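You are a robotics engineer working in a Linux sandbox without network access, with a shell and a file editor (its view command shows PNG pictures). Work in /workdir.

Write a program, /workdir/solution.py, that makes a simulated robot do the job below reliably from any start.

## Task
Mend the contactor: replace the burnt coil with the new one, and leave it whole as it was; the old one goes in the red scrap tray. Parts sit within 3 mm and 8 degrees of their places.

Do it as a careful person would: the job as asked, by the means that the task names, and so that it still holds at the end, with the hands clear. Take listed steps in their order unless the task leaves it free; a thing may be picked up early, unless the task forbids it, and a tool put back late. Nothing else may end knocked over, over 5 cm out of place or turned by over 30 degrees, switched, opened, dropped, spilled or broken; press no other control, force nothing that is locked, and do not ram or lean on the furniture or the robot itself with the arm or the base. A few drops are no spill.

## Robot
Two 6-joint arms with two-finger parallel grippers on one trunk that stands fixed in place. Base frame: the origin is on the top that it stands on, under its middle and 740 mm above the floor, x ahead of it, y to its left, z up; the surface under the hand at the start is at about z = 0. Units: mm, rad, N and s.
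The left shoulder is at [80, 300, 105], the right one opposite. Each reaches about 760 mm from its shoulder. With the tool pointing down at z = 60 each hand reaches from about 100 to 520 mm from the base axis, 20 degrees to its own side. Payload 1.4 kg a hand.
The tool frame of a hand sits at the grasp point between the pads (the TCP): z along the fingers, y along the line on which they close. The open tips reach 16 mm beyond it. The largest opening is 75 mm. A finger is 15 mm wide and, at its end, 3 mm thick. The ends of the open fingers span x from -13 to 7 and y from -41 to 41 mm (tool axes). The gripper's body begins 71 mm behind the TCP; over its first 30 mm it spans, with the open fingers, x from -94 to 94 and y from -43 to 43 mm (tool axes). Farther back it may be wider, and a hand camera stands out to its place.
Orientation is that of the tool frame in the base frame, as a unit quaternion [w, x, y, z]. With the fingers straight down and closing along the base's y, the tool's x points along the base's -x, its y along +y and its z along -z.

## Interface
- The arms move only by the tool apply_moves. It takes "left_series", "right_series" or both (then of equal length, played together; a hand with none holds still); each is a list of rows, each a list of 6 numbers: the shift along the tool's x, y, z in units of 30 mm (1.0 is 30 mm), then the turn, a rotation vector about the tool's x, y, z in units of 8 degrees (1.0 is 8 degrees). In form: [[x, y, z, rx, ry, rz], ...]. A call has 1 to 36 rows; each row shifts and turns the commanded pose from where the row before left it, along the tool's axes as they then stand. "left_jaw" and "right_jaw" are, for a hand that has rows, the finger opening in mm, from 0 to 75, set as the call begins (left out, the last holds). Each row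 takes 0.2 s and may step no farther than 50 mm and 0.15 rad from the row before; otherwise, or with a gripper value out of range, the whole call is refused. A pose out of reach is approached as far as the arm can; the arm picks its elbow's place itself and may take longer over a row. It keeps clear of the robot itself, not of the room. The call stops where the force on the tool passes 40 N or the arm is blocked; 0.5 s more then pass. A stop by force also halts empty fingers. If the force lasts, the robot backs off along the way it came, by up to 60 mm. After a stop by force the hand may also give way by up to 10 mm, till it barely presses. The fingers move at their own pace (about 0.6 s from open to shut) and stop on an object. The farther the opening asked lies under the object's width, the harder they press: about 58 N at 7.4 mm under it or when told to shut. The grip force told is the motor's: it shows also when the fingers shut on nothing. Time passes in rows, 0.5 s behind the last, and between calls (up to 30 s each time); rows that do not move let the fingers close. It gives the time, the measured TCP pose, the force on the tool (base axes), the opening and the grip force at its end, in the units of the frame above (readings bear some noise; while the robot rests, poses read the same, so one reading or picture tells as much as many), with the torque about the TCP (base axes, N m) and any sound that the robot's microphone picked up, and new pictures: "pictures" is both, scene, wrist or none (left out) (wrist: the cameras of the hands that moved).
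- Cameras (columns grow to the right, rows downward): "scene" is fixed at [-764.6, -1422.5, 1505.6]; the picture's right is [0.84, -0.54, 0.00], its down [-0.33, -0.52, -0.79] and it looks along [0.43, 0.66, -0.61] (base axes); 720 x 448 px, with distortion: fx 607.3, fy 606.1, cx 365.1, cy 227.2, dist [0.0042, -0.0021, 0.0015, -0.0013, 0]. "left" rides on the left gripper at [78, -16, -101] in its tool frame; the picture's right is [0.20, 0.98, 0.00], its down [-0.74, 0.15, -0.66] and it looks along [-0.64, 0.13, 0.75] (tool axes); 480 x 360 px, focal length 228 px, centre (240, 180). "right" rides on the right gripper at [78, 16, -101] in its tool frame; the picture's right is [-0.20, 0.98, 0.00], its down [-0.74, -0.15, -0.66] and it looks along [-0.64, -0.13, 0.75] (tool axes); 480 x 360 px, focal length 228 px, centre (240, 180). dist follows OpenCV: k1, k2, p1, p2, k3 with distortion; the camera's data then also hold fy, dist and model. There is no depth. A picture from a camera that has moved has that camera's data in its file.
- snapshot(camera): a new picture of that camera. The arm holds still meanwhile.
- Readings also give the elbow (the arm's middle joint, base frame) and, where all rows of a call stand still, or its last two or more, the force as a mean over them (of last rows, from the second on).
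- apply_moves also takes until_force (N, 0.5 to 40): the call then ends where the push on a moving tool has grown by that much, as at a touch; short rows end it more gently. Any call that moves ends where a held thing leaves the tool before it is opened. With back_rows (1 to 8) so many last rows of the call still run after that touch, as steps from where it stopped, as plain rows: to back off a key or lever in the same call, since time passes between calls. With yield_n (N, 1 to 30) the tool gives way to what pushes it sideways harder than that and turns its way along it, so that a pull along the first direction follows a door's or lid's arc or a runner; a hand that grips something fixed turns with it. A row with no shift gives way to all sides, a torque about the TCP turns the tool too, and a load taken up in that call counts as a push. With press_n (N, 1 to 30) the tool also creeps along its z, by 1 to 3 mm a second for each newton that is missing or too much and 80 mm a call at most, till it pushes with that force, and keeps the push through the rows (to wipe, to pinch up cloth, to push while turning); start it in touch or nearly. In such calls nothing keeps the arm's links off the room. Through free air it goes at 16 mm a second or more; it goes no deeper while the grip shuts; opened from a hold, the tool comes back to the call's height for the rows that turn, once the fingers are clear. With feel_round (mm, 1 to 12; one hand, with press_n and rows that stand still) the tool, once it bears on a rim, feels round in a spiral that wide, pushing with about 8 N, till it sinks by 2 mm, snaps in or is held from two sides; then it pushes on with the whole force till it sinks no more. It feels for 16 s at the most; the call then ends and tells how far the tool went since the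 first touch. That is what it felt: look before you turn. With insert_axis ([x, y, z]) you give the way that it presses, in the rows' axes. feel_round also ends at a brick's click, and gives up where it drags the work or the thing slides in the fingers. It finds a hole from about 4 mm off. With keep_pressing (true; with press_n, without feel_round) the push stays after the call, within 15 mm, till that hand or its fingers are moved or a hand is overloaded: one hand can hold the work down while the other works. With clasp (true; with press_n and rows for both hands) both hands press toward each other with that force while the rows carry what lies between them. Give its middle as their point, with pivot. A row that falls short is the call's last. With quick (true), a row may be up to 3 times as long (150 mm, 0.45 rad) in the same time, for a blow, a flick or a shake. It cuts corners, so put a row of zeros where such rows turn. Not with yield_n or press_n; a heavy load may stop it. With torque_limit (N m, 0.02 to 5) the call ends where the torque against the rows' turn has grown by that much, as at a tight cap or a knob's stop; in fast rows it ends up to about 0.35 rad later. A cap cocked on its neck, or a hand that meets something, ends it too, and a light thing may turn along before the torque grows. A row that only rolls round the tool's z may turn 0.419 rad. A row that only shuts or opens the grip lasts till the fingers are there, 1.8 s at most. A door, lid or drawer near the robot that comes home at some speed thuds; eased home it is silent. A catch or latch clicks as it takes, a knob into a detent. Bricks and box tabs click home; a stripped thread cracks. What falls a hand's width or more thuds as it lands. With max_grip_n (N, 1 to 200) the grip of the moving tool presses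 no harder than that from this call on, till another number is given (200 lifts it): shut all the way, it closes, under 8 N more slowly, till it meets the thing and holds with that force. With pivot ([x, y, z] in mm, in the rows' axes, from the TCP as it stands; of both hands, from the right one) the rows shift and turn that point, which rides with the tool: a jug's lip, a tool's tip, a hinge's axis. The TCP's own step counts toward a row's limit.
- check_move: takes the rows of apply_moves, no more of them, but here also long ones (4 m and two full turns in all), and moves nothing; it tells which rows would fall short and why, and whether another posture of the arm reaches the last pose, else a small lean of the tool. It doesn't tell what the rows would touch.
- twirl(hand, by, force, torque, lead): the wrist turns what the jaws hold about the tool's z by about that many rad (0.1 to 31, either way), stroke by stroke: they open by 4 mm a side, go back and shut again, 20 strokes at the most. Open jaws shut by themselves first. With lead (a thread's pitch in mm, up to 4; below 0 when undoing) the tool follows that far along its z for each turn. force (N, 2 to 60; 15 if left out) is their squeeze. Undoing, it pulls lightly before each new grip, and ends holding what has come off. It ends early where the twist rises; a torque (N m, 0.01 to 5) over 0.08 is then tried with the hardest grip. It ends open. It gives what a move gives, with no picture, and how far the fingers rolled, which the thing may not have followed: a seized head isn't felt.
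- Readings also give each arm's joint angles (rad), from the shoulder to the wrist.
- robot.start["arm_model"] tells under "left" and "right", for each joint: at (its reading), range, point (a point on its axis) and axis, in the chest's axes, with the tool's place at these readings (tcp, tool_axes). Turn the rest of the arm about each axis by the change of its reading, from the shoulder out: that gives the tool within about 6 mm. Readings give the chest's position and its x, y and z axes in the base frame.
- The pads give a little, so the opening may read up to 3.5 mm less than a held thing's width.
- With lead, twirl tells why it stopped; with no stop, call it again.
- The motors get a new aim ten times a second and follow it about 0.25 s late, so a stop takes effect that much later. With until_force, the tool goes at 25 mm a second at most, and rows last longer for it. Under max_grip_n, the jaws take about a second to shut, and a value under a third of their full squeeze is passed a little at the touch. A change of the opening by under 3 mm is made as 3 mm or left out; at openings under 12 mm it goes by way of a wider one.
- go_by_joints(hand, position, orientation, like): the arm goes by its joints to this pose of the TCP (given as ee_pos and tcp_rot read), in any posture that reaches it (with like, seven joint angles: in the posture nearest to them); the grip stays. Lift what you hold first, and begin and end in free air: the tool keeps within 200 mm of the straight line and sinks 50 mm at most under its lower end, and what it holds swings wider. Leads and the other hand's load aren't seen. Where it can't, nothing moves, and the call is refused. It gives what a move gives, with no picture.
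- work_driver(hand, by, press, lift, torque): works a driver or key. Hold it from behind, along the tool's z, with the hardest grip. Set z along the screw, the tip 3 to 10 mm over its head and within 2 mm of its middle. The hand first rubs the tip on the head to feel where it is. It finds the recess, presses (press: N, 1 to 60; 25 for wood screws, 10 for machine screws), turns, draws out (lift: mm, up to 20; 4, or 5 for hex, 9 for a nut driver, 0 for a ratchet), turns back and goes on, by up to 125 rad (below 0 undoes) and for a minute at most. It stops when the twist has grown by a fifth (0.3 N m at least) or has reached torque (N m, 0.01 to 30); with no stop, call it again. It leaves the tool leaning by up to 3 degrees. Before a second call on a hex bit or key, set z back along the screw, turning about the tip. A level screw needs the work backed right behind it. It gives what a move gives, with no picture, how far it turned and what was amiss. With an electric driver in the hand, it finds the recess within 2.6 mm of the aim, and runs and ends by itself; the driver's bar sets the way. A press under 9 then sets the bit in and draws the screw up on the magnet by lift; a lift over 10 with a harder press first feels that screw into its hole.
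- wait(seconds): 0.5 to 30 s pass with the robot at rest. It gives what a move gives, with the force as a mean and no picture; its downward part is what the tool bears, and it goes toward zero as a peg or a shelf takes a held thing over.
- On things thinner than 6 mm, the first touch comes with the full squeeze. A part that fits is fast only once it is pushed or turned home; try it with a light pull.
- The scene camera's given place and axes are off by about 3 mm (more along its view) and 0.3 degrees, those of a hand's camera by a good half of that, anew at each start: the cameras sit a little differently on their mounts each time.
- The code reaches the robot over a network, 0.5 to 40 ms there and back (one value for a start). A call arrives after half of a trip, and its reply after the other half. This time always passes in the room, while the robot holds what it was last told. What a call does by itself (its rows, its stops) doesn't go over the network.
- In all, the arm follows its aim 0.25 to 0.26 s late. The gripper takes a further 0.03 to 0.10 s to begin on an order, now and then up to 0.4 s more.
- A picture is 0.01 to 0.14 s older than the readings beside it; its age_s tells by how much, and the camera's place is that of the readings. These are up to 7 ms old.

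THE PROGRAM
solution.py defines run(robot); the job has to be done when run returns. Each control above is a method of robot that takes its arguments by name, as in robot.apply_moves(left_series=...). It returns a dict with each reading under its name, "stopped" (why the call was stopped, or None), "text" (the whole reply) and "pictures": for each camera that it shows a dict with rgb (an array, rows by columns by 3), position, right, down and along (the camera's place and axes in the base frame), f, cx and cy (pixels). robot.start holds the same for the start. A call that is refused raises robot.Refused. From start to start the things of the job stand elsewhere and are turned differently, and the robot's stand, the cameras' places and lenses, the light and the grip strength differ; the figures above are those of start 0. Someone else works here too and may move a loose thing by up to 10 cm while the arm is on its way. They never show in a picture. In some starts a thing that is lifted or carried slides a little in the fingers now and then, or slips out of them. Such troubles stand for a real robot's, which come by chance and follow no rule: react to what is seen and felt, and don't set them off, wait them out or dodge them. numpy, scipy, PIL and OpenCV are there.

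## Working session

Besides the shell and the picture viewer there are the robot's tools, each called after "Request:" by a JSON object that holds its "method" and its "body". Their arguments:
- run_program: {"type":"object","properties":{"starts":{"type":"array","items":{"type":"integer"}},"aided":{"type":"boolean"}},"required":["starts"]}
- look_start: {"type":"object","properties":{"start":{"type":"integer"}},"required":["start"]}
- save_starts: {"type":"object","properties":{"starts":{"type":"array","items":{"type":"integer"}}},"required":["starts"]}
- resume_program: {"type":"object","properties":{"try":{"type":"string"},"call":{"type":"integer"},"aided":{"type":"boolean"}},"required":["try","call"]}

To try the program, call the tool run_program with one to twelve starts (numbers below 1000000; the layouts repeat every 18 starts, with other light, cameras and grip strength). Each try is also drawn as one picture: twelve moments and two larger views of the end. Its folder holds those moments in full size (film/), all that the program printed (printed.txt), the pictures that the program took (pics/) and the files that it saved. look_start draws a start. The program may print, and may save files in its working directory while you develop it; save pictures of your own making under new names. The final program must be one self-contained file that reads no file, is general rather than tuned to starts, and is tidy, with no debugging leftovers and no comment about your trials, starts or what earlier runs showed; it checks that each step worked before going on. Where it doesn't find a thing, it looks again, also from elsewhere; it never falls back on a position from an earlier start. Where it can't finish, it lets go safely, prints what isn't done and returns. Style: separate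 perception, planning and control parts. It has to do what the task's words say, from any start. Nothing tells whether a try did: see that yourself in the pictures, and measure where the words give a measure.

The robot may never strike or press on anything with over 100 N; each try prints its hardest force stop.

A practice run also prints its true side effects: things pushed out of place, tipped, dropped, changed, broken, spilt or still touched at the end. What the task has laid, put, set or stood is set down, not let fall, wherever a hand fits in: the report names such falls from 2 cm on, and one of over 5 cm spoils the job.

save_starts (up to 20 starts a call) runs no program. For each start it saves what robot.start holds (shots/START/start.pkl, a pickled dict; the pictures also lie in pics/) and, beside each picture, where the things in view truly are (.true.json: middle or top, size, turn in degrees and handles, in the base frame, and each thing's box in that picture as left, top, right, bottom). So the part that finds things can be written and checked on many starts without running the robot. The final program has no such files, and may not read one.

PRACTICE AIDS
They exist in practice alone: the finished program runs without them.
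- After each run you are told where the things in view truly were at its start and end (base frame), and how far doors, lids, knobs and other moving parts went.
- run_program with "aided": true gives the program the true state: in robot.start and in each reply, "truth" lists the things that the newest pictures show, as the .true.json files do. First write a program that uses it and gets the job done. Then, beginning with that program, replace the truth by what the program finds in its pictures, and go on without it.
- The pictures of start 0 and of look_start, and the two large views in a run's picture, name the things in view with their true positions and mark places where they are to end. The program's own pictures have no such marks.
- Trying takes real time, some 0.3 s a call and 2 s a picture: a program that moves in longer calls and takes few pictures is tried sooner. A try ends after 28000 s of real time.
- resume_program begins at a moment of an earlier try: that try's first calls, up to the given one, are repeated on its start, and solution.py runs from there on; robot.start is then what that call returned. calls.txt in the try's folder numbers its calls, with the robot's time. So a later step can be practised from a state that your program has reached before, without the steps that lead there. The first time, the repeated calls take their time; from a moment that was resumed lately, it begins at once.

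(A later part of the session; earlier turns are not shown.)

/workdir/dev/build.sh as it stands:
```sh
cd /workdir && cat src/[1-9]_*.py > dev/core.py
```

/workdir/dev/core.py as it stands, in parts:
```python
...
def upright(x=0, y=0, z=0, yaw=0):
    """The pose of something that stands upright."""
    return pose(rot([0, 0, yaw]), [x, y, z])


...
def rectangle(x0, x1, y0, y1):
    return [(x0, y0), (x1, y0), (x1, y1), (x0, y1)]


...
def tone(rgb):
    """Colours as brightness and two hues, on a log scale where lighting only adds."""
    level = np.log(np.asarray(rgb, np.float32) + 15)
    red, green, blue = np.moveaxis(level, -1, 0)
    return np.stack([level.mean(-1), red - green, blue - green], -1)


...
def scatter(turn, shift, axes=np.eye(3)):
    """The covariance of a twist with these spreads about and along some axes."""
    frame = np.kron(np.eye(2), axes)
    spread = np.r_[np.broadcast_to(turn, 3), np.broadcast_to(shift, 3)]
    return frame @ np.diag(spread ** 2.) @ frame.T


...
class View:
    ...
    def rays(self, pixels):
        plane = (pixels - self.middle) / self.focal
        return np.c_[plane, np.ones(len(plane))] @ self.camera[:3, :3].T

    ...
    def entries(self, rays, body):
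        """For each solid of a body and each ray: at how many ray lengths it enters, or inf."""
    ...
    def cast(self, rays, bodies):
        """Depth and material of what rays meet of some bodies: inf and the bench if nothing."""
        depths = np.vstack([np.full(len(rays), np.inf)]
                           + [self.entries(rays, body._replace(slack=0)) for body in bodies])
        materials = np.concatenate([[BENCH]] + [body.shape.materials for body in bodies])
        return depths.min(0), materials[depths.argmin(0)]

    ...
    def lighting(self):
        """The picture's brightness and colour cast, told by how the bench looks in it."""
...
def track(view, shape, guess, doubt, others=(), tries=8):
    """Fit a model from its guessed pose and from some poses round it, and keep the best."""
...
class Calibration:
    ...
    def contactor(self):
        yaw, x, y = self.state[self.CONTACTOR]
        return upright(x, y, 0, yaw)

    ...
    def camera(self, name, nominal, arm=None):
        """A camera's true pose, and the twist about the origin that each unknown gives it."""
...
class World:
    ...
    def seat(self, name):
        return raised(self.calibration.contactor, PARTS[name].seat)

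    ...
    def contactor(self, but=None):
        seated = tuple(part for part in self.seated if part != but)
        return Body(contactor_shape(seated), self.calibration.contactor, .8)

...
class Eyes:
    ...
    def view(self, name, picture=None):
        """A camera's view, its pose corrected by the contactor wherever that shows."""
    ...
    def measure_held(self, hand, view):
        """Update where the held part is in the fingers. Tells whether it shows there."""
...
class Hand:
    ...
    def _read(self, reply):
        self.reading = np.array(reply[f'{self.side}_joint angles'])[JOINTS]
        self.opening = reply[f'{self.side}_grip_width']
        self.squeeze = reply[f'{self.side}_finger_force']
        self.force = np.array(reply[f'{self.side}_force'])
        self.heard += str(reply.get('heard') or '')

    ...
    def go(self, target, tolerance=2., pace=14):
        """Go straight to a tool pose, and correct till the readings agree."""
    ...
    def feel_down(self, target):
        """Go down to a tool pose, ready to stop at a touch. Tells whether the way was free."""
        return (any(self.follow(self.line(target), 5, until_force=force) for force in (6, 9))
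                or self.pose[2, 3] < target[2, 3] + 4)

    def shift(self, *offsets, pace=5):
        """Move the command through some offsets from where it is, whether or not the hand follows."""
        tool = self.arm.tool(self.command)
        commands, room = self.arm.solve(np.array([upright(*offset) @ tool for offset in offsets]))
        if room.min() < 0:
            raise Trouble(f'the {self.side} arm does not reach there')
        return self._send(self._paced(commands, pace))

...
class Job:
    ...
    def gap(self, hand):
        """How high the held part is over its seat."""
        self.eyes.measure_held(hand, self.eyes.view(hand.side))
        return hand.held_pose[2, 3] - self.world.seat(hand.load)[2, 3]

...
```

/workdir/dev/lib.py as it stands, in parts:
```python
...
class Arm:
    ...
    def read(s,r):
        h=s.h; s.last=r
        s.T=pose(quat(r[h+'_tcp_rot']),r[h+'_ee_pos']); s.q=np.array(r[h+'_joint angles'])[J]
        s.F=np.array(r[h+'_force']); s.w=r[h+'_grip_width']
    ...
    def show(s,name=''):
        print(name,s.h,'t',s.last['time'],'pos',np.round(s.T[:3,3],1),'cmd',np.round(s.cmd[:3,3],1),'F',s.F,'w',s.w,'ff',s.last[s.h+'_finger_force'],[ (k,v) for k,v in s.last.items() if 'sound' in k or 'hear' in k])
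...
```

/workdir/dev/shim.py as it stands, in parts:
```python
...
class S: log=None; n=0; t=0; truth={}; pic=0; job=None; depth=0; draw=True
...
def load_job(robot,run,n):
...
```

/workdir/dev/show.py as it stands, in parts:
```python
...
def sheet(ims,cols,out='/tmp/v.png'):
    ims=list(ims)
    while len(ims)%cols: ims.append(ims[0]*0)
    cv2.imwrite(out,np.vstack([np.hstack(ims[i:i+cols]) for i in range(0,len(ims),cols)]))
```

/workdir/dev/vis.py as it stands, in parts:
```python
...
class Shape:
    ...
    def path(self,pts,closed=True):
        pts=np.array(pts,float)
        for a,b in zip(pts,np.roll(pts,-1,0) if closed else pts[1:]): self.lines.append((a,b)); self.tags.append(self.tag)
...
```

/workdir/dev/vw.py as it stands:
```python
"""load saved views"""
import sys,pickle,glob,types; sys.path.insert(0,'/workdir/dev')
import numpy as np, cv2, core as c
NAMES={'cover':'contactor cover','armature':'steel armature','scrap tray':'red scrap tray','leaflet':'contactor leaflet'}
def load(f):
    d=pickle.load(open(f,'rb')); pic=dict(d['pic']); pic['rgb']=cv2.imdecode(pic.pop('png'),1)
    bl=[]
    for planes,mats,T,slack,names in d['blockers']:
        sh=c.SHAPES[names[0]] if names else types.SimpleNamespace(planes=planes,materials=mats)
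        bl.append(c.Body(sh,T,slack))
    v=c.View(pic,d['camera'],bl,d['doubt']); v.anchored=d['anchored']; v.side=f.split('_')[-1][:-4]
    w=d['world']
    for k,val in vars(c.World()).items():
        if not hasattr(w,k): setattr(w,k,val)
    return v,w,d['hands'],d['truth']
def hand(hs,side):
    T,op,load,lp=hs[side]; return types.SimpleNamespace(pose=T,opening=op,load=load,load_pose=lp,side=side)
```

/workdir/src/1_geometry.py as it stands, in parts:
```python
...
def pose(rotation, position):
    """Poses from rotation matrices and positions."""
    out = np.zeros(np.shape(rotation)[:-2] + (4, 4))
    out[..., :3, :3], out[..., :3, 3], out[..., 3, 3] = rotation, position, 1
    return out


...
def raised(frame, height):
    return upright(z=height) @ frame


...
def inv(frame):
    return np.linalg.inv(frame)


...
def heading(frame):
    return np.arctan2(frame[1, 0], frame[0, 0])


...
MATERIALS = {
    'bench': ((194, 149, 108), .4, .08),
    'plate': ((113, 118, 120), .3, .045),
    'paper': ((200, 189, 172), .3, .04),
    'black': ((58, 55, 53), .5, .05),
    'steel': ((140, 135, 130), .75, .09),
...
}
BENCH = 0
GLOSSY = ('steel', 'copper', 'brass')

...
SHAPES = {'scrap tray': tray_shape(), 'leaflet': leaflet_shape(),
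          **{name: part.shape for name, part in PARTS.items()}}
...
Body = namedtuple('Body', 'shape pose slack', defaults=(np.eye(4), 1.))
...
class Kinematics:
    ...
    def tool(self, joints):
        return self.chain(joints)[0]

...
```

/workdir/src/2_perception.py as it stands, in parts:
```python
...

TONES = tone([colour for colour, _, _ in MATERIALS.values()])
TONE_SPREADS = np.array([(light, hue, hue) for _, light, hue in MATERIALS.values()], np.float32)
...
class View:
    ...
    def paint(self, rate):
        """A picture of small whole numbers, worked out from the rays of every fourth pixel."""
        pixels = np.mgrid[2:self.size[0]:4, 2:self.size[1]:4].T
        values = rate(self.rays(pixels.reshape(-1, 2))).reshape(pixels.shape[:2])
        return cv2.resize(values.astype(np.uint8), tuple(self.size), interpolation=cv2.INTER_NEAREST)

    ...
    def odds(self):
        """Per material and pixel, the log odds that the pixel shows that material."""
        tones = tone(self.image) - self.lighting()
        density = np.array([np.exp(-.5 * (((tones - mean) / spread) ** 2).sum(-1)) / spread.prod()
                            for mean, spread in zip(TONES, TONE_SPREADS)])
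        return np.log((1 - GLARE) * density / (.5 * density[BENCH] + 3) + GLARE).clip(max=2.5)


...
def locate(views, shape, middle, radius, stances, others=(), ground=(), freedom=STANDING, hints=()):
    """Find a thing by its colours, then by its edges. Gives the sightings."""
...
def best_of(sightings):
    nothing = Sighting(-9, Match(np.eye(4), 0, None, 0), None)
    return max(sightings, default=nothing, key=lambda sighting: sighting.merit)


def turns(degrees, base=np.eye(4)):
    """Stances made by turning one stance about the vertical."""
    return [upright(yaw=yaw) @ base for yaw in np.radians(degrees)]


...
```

View /tmp/v.png

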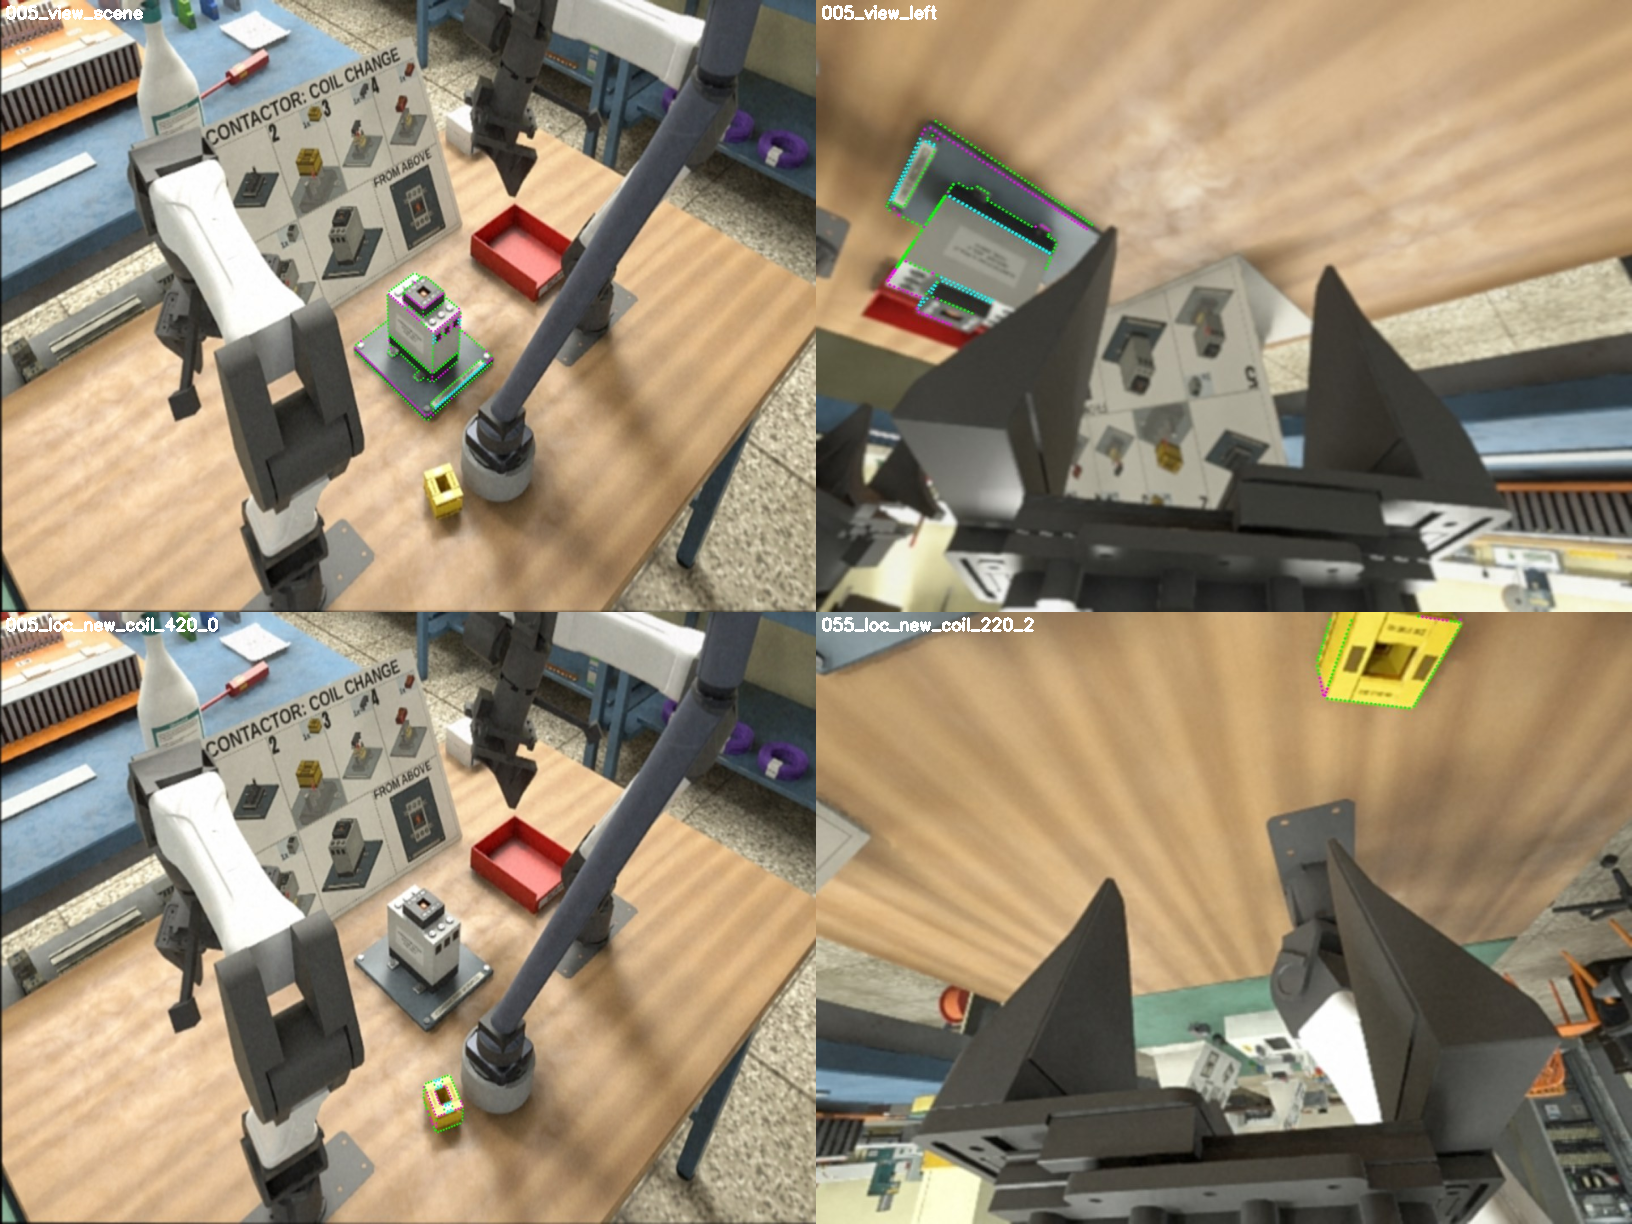

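```bash
cd /workdir; cat > dev/gather.py <<'EOF'
import sys; sys.path.insert(0,'/workdir/dev')
import vw,glob,pickle,numpy as np,core as c,cv2
out={}
files=sorted(f for r in sys.argv[1:] for f in glob.glob(f'/workdir/runs/{r}*/vw/*.pkl'))
rng=np.random.default_rng(0)
for f in files:
    v,w,hs,tr=vw.load(f)
    if not w.contactor_found: continue
    step=2 if v.side=='scene' else 4
    if v.side!='scene' and rng.random()<.5: continue
    items=[('contactor',w.contactor())] if v.anchored else []
    for n in list(c.PARTS)+['scrap tray']:
        t=tr.get(vw.NAMES.get(n,n))
        if n in w.seated or not t or t['tilt']>2 or t['foot_top_z'][0]>4 or not v.anchored: continue
        ct=tr.get('contactor cover')
        # truth pose, shifted by the frame bias found by a fit
        T=c.upright(t['centre'][0],t['centre'][1],t['foot_top_z'][0],np.radians(t['yaw']+90))
        m=c.track(v,c.SHAPES[n],T,c.scatter((.006,.006,.02),(5,5,2)),[w.contactor()],4)
        if m.quality>.4: items.append((n,c.Body(c.SHAPES[n],m.pose)))
    if not items: continue
    px=np.mgrid[2:v.size[0]:step,2:v.size[1]:step].T; rays=v.rays(px.reshape(-1,2))
    bodies=[b for _,b in items]
    d,mat=v.cast(rays,bodies)
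    hidden=sum(np.isfinite(v.entries(rays,b)).any(0)&(v.entries(rays,b).min(0)<d) for b in v.blockers)>0
    M=np.where(hidden,99,mat).reshape(px.shape[:2]).astype(np.uint8)
    k=np.ones((3,3) if v.side!='scene' else (2,2),np.uint8); ok=(cv2.erode(M,k)==cv2.dilate(M,k))&(M!=99)
    g=v.camera[:3,3]+rays*v.camera[2,3]/np.maximum(-rays[:,2:],1e-3)
    near=(np.linalg.norm(g[:,:2]-w.calibration.contactor[:2,3],axis=1)<200).reshape(M.shape)
    T=(c.tone(v.image)-v.lighting())[px[...,1],px[...,0]]
    for i,name in enumerate(c.MATERIALS):
        s=T[ok&(M==i)&(near|(i>0))]
        if len(s)>3: out.setdefault((name,v.side=='scene'),[]).append(s[rng.integers(len(s),size=60)])
pickle.dump(out,open('/tmp/tones.pkl','wb'))
for k,v in out.items(): print(k,len(v))
EOF
time python dev/gather.py 013 014 019
```

```text
('bench', False) 146
('plate', False) 145
('black', False) 127
('grey', False) 81
('tray', False) 108
('steel', False) 105
('red', False) 39
('copper', False) 37
('burnt', False) 21
('bench', True) 23
('plate', True) 23
('paper', True) 23
('black', True) 22
('grey', True) 22
('tray', True) 20
('yellow', False) 61
('brass', False) 13
('paper', False) 13
('steel', True) 21
('yellow', True) 20
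('hole', False) 6
('brass', True) 18
real	0m48.228s
user	1m7.647s
sys	0m6.001s
```

```bash
cd /workdir; cat > /tmp/t.py <<'EOF'
import sys; sys.path.insert(0,'/workdir/dev')
import pickle,numpy as np,core as c
import matplotlib; matplotlib.use('Agg'); import matplotlib.pyplot as plt
d=pickle.load(open('/tmp/tones.pkl','rb'))
names=['bench','yellow','red','copper','tray','burnt','steel','grey']
fig,ax=plt.subplots(4,4,figsize=(17,13))
for i,n in enumerate(names):
    k=list(c.MATERIALS).index(n)
    for j in (1,2):
        a=ax.ravel()[2*i+j-1]
        b=np.vstack(d['bench',False]); a.plot(b[::5,0],b[::5,j],'.',color='.8',ms=1)
        for sc,col in ((False,'b'),(True,'r')):
            if (n,sc) in d: s=np.vstack(d[n,sc]); a.plot(s[:,0],s[:,j],'.',color=col,ms=1.2)
        t=np.linspace(0,6.3,50); a.plot(c.TONES[k,0]+c.TONE_SPREADS[k,0]*np.cos(t),c.TONES[k,j]+c.TONE_SPREADS[k,j]*np.sin(t),'g')
        a.set_title(f'{n} '+['','r-g','b-g'][j]); a.set_xlim(3,5.9); a.set_ylim(*[(0,0),(-.2,1.3),(-1.8,.2)][j])
plt.tight_layout(); plt.savefig('/tmp/v.png',dpi=90)
EOF
python /tmp/t.py 2>&1 | tail -3
```

```text
    import matplotlib; matplotlib.use('Agg'); import matplotlib.pyplot as plt
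    ^^^^^^^^^^^^^^^^^
ModuleNotFoundError: No module named 'matplotlib'
```

```bash
cd /workdir; cat > /tmp/t.py <<'EOF'
import sys; sys.path.insert(0,'/workdir/dev')
import pickle,numpy as np,core as c,cv2,show
d=pickle.load(open('/tmp/tones.pkl','rb'))
names=['bench','yellow','red','copper','tray','burnt','steel','grey']
ims=[];W,H=400,280
for i,n in enumerate(names):
    k=list(c.MATERIALS).index(n)
    for j in (1,2):
        lo,hi=[(0,0),(-.2,1.3),(-1.9,.2)][j]; im=np.full((H,W,3),255,np.uint8)
        def P(x,y): return np.clip(((x-3)/2.8*W).astype(int),0,W-1),np.clip(((hi-y)/(hi-lo)*H).astype(int),0,H-1)
        b=np.vstack(d['bench',False]); x,y=P(b[:,0],b[:,j]); im[y,x]=200
        for sc,col in ((False,(255,0,0)),(True,(0,0,255))):
            if (n,sc) in d: s=np.vstack(d[n,sc]); x,y=P(s[:,0],s[:,j]); im[y,x]=col
        t=np.linspace(0,6.3,50); cv2.polylines(im,[np.c_[P(c.TONES[k,0]+c.TONE_SPREADS[k,0]*np.cos(t),c.TONES[k,j]+c.TONE_SPREADS[k,j]*np.sin(t))].astype(np.int32)],True,(0,160,0),1)
        cv2.putText(im,f'{n} '+['','r-g','b-g'][j],(5,15),0,.5,(0,0,0)); cv2.rectangle(im,(0,0),(W-1,H-1),(0,0,0)); ims.append(im)
show.sheet(ims,4)
EOF
python /tmp/t.py 2>&1 | tail -3
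```

```text
(no output)
```

View /tmp/v.png

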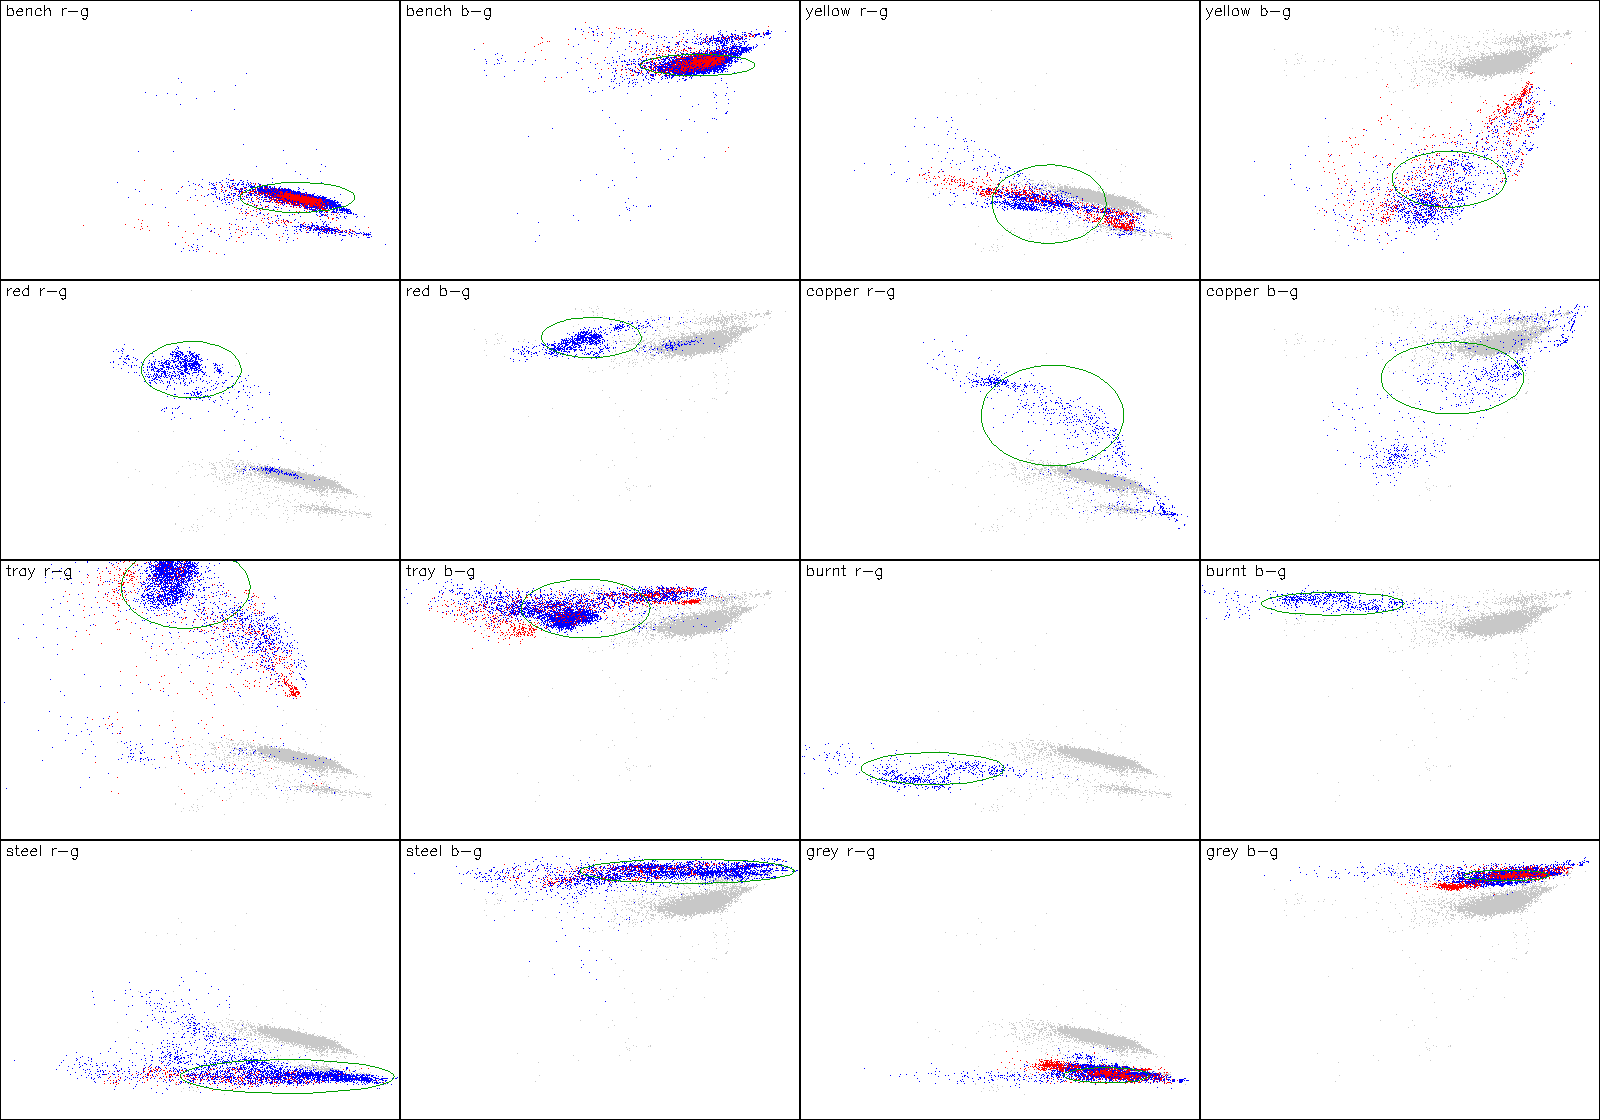

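```bash
cd /workdir; python - <<'EOF'
import re
p='src/1_geometry.py'; s=open(p).read()
s=s.replace("""BENCH = 0
GLOSSY""","""# How the strong colours look where they catch the light.
SHEEN = {'red': (165, 80, 68), 'tray': (206, 84, 78), 'yellow': (232, 200, 92)}
BENCH = 0
GLOSSY""")
open(p,'w').write(s)
p='src/2_perception.py'; s=open(p).read()
s=s.replace("""        density = np.array([np.exp(-.5 * (((tones - mean) / spread) ** 2).sum(-1)) / spread.prod()
                            for mean, spread in zip(TONES, TONE_SPREADS)])
""","""        density = np.array([bell(tones, mean, spread) for mean, spread in zip(TONES, TONE_SPREADS)])
        for name, colour in SHEEN.items():
            density[list(MATERIALS).index(name)] += .4 * bell(tones, tone(colour), (.2, .11, .15))
""")
s=s.replace("""TONES = tone([""","""def bell(values, mean, spread):
    \"\"\"A normal density, but for a constant factor.\"\"\"
    spread = np.asarray(spread, np.float32)
    return np.exp(-.5 * (((values - mean) / spread) ** 2).sum(-1)) / spread.prod()


TONES = tone([""")
open(p,'w').write(s)
EOF
sh dev/build.sh; cat > /tmp/t.py <<'EOF'
import sys; sys.path.insert(0,'/workdir/dev')
import vw,numpy as np,core as c,cv2,show
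ims=[]
for f,n in (('019_start3/vw/058_left','contact carrier'),('019_start3/vw/164_left','contact carrier'),('019_start3/vw/104_left','new coil'),('019_start3/vw/092_right','scrap tray')):
    v,w,hs,tr=vw.load('/workdir/runs/'+f+'.pkl'); T=w.loose[n]
    ss=c.locate([v],c.SHAPES[n],T[:3,3],25,c.turns((-12,0,12),c.upright(yaw=c.heading(T))),w.bodies(n),hints=[T]); s=c.best_of(ss)
    print(f,n,round(s.merit,2),round(s.score,2),round(s.match.quality,2))
    M=v.paint(lambda r:v.cast(r,[c.Body(c.SHAPES[n],s.match.pose)])[1]); k=np.bincount(c.SHAPES[n].materials).argmax() if n!='contact carrier' else 6
    o=np.take_along_axis(v.odds,np.where(M>0,M,k)[None],0)[0]
    ims+= [v.image[:,:,::-1].clip(0,255).astype(np.uint8),cv2.applyColorMap(((o+2.5)/5*255).clip(0,255).astype(np.uint8),cv2.COLORMAP_JET)]
show.sheet(ims,4)
EOF
python /tmp/t.py
```

```text
019_start3/vw/058_left contact carrier 3.63 0.07 0.64
019_start3/vw/164_left contact carrier 3.77 0.13 0.66
019_start3/vw/104_left new coil 5.41 1.86 0.67
019_start3/vw/092_right scrap tray 5.33 1.14 0.78
```

View /tmp/v.png

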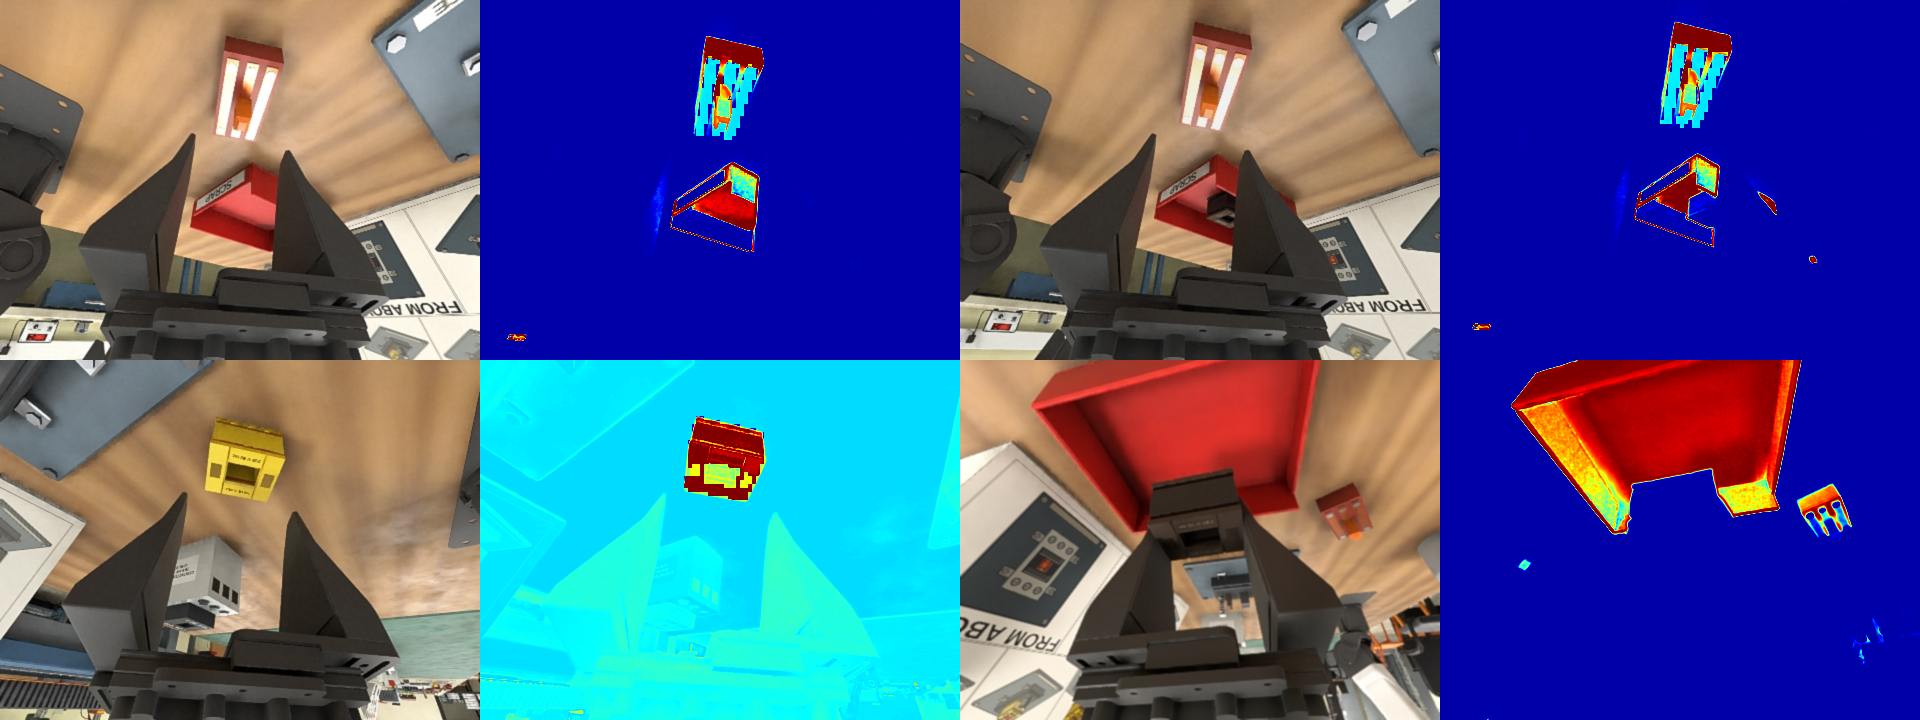

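```bash
cd /workdir; python - <<'EOF'
p='src/1_geometry.py'; s=open(p).read()
s=s.replace("""SHEEN = {'red': (165, 80, 68), 'tray': (206, 84, 78), 'yellow': (232, 200, 92)}""",
"""SHEEN = {'red': (180, 92, 78), 'tray': (206, 84, 78), 'copper': (255, 230, 205),
         'yellow': (232, 200, 92)}""")
open(p,'w').write(s)
EOF
sh dev/build.sh; python /tmp/t.py
cat > dev/exp_feel.py <<'EOF'
import sys; sys.path.insert(0,'/workdir/dev')
import shim,core as c,numpy as np
from shim import S,log
def run(robot):
    j=shim.load_job(robot,'019_start3',174); h=j.hands['left']; name=h.load; seat=j.world.seat(name); S.draw=False
    for off in [(3,0),(-3,0),(0,3),(3,-3),(-4,2),(1.5,0)]:
        j.eyes.measure_held(h,j.eyes.view('left'))
        h.go(c.upright(*off,0)@c.raised(seat,13)@c.inv(h.load_pose),1.0)
        h.feel_down(c.upright(*off,0)@c.raised(seat,6)@c.inv(h.load_pose))
        g0=j.gap(h); rel0=(c.inv(seat)@h.held_pose)[:3,3]
        axis=(h.pose[:3,:3].T@(0,0,-1)).tolist(); t0=S.t
        cmd=h.arm.tool(h.command)[:3,3]
        rep=j.robot.apply_moves(left_series=[[0]*6]*2,press_n=6,feel_round=6,insert_axis=axis)
        h._read(rep); print(off,'before',rel0.round(1),'dt',round(S.t-t0,1),'cmd',cmd.round(1),'pos',rep['left_ee_pos'],rep['left_force'],{k:v for k,v in rep.items() if k not in('text','pictures','truth') and not k.startswith(('left','right','chest'))}); 
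        if off==(3,0): print(rep['text'])
        g1=j.gap(h); print('   after',(c.inv(seat)@h.held_pose)[:3,3].round(1))
        rep=j.robot.apply_moves(left_series=[[0]*6]*3); h._read(rep); print('   still',rep['left_ee_pos'],rep['left_force'])
        h.command=h.reading.copy()
        h.shift((0,0,14)); print('   up 14',h.arm.tool(h.reading)[:3,3].round(1))
EOF
cat > solution.py <<'EOF'
import sys; sys.path.insert(0,'/workdir/dev')
from exp_feel import run
EOF
sed -n 170,178p runs/019_start3/calls.txt | cut -c1-150
```

```text
019_start3/vw/058_left contact carrier 4.8 1.24 0.64
019_start3/vw/164_left contact carrier 4.84 1.2 0.65
019_start3/vw/104_left new coil 5.41 1.86 0.67
019_start3/vw/092_right scrap tray 5.33 1.14 0.78
170 319.3 s apply_moves
171 319.3 s snapshot
172 321.5 s apply_moves
173 321.6 s snapshot
174 323.8 s apply_moves
175 323.8 s snapshot
176 325.9 s apply_moves
177 327.2 s apply_moves
178 328.6 s apply_moves
```

Request:
{"method": "resume_program", "body": {"try": "019_start3", "call": 174, "aided": true}}

```text
start 3: the program ran to its end; ended at 495 s after 66 calls; force stops 0; side effects: ct carrier is still touched; picture: runs/020_start3/film.png
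truly, at the start (base frame, mm): new coil middle [231.0, 180.0, 15.0], turned -43.0 degrees; contact carrier middle [300.0, 50.0, 91.0], turned -90.0 degrees; contactor cover middle [300.0, 50.0, 70.0], turned -90.0 degrees; red scrap tray top [320.0, -220.0, 3.0], turned -90.0 degrees; red scrap tray middle [320.0, -220.0, 20.0], turned -90.0 degrees; parts box middle [620.0, -420.0, 25.0], turned -96.0 degrees; contactor leaflet middle [535.0, -32.0, 133.0], turned -86.0 degrees
truly, at the end (base frame, mm): new coil middle [300.0, 50.0, 46.0], turned -90.0 degrees; steel armature middle [300.0, 50.0, 67.0], turned -90.0 degrees; contact carrier middle [300.0, 49.0, 92.0], turned -89.0 degrees; contactor cover middle [364.0, 286.0, 44.0], turned -90.0 degrees; burnt coil middle [323.0, -219.0, 18.0], turned -1.0 degrees; red scrap tray top [320.0, -220.0, 3.0], turned -90.0 degrees; contactor leaflet middle [535.0, -32.0, 133.0], turned -86.0 degrees; red scrap tray middle [320.0, -220.0, 20.0], turned -90.0 degrees; parts box middle [620.0, -420.0, 25.0], turned -96.0 degrees
46.5
left_ee_pos: [303.9, 46.1, 100.3]
left_tcp_rot: [0.135, -0.01, 0.99, -0.024]
left_force: [-2.0, 2.3, 5.4]
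left_mean force: [-0.09, 0.32, 6.84]
left_ft_torque: [0.07, 0.28, -0.01]
left_grip_width: 35.1
left_finger_force: 54.7
left_joint angles: [0.792, 0.215, 0.0, 1.67, 1.03, 1.731, 0.794]
left_elbow: [112.8, 245.9, 363.0]
right_ee_pos: [214.8, -406.4, 186.1]
right_tcp_rot: [0.188, -0.019, 0.982, 0.001]
right_force: [1.0, 0.2, 0.1]
right_mean force: [0.44, 0.44, -1.04]
right_ft_torque: [-0.05, 0.01, -0.02]
right_grip_width: 64.0
right_finger_force: 0.0
right_joint angles: [-0.67, -0.426, 0.0, 1.904, 1.367, 1.333, -0.672]
right_elbow: [-10.0, -245.1, 345.7]
left joints allow a turn about the tool's z of: [2.967, -1.222]
the left tool went since the first touch: [0.3, 1.0, -0.6]
chest position: [0.0, -0.1, 104.9]
chest axes: [[1.0, 0.0, 0.0001], [0.0, 1.0, 0.0], [-0.0001, 0.0, 1.0]]
   after [ 4.3 -0.1  6.4]
   still [303.9, 46.1, 100.4] [-1.2, 1.8, 5.5]
   up 14 [305.9  45.1 100.9]
(-3, 0) before [ 4.4 -1.5  8.9] dt 17.5 cmd [293.1  45.1 103.5] pos [304.3, 46.8, 101.3] [-1.3, 0.5, 6.5] {'stopped': None, 'time': 376.9, 'the left tool went since the first touch': [-1.0, 2.1, -0.3]}
   after [4.  1.2 7.8]
   still [304.4, 46.8, 101.2] [-0.8, -0.4, 5.1]
   up 14 [302.6  50.5 101.4]
(0, 3) before [2.1 4.2 9. ] dt 17.0 cmd [297.8  46.3 103.9] pos [305.6, 47.6, 100.8] [-2.9, 1.7, 8.3] {'stopped': None, 'time': 404.6, 'the left tool went since the first touch': [1.1, -1.7, 0.2]}
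   after [4.3 3.1 8.3]
   still [305.7, 47.5, 100.8] [-2.9, 2.2, 6.7]
   up 14 [308.1  45.5 102. ]
(3, -3) before [ 3.8 -3.   8.4] dt 17.7 cmd [297.5  39.3 106. ] pos [308.5, 45.5, 99.9] [-1.8, 1.5, 6.8] {'stopped': None, 'time': 434.1, 'the left tool went since the first touch': [2.4, 3.4, -0.5]}
   after [6.3 1.3 6.7]
   still [308.6, 45.7, 99.8] [-1.4, 0.1, 5.8]
   up 14 [309.2  45.4  99.5]
(-4, 2) before [-2.6  1.5  1.1] dt 17.4 cmd [291.   45.5 106.8] pos [297.6, 46.3, 94.2] [-2.1, 1.2, 7.9] {'stopped': None, 'time': 462.9, 'the left tool went since the first touch': [-1.0, 1.2, -0.4]}
   after [-2.7  1.3  0.1]
   still [297.7, 46.3, 94.2] [-2.3, 1.3, 6.2]
   up 14 [297.7  46.2  95.2]
(1.5, 0) before [-1.8  1.4  1.5] dt 17.5 cmd [296.7  42.  111.9] pos [298.3, 43.7, 93.7] [-0.1, 3.4, 8.0] {'stopped': None, 'time': 491.7, 'the left tool went since the first touch': [0.7, 0.0, -1.2]}
   after [ 0.1  0.6 -0.1]
   still [298.3, 43.7, 93.8] [-1.6, 3.7, 7.3]
   up 14 [298.2  42.1  95.2]
```

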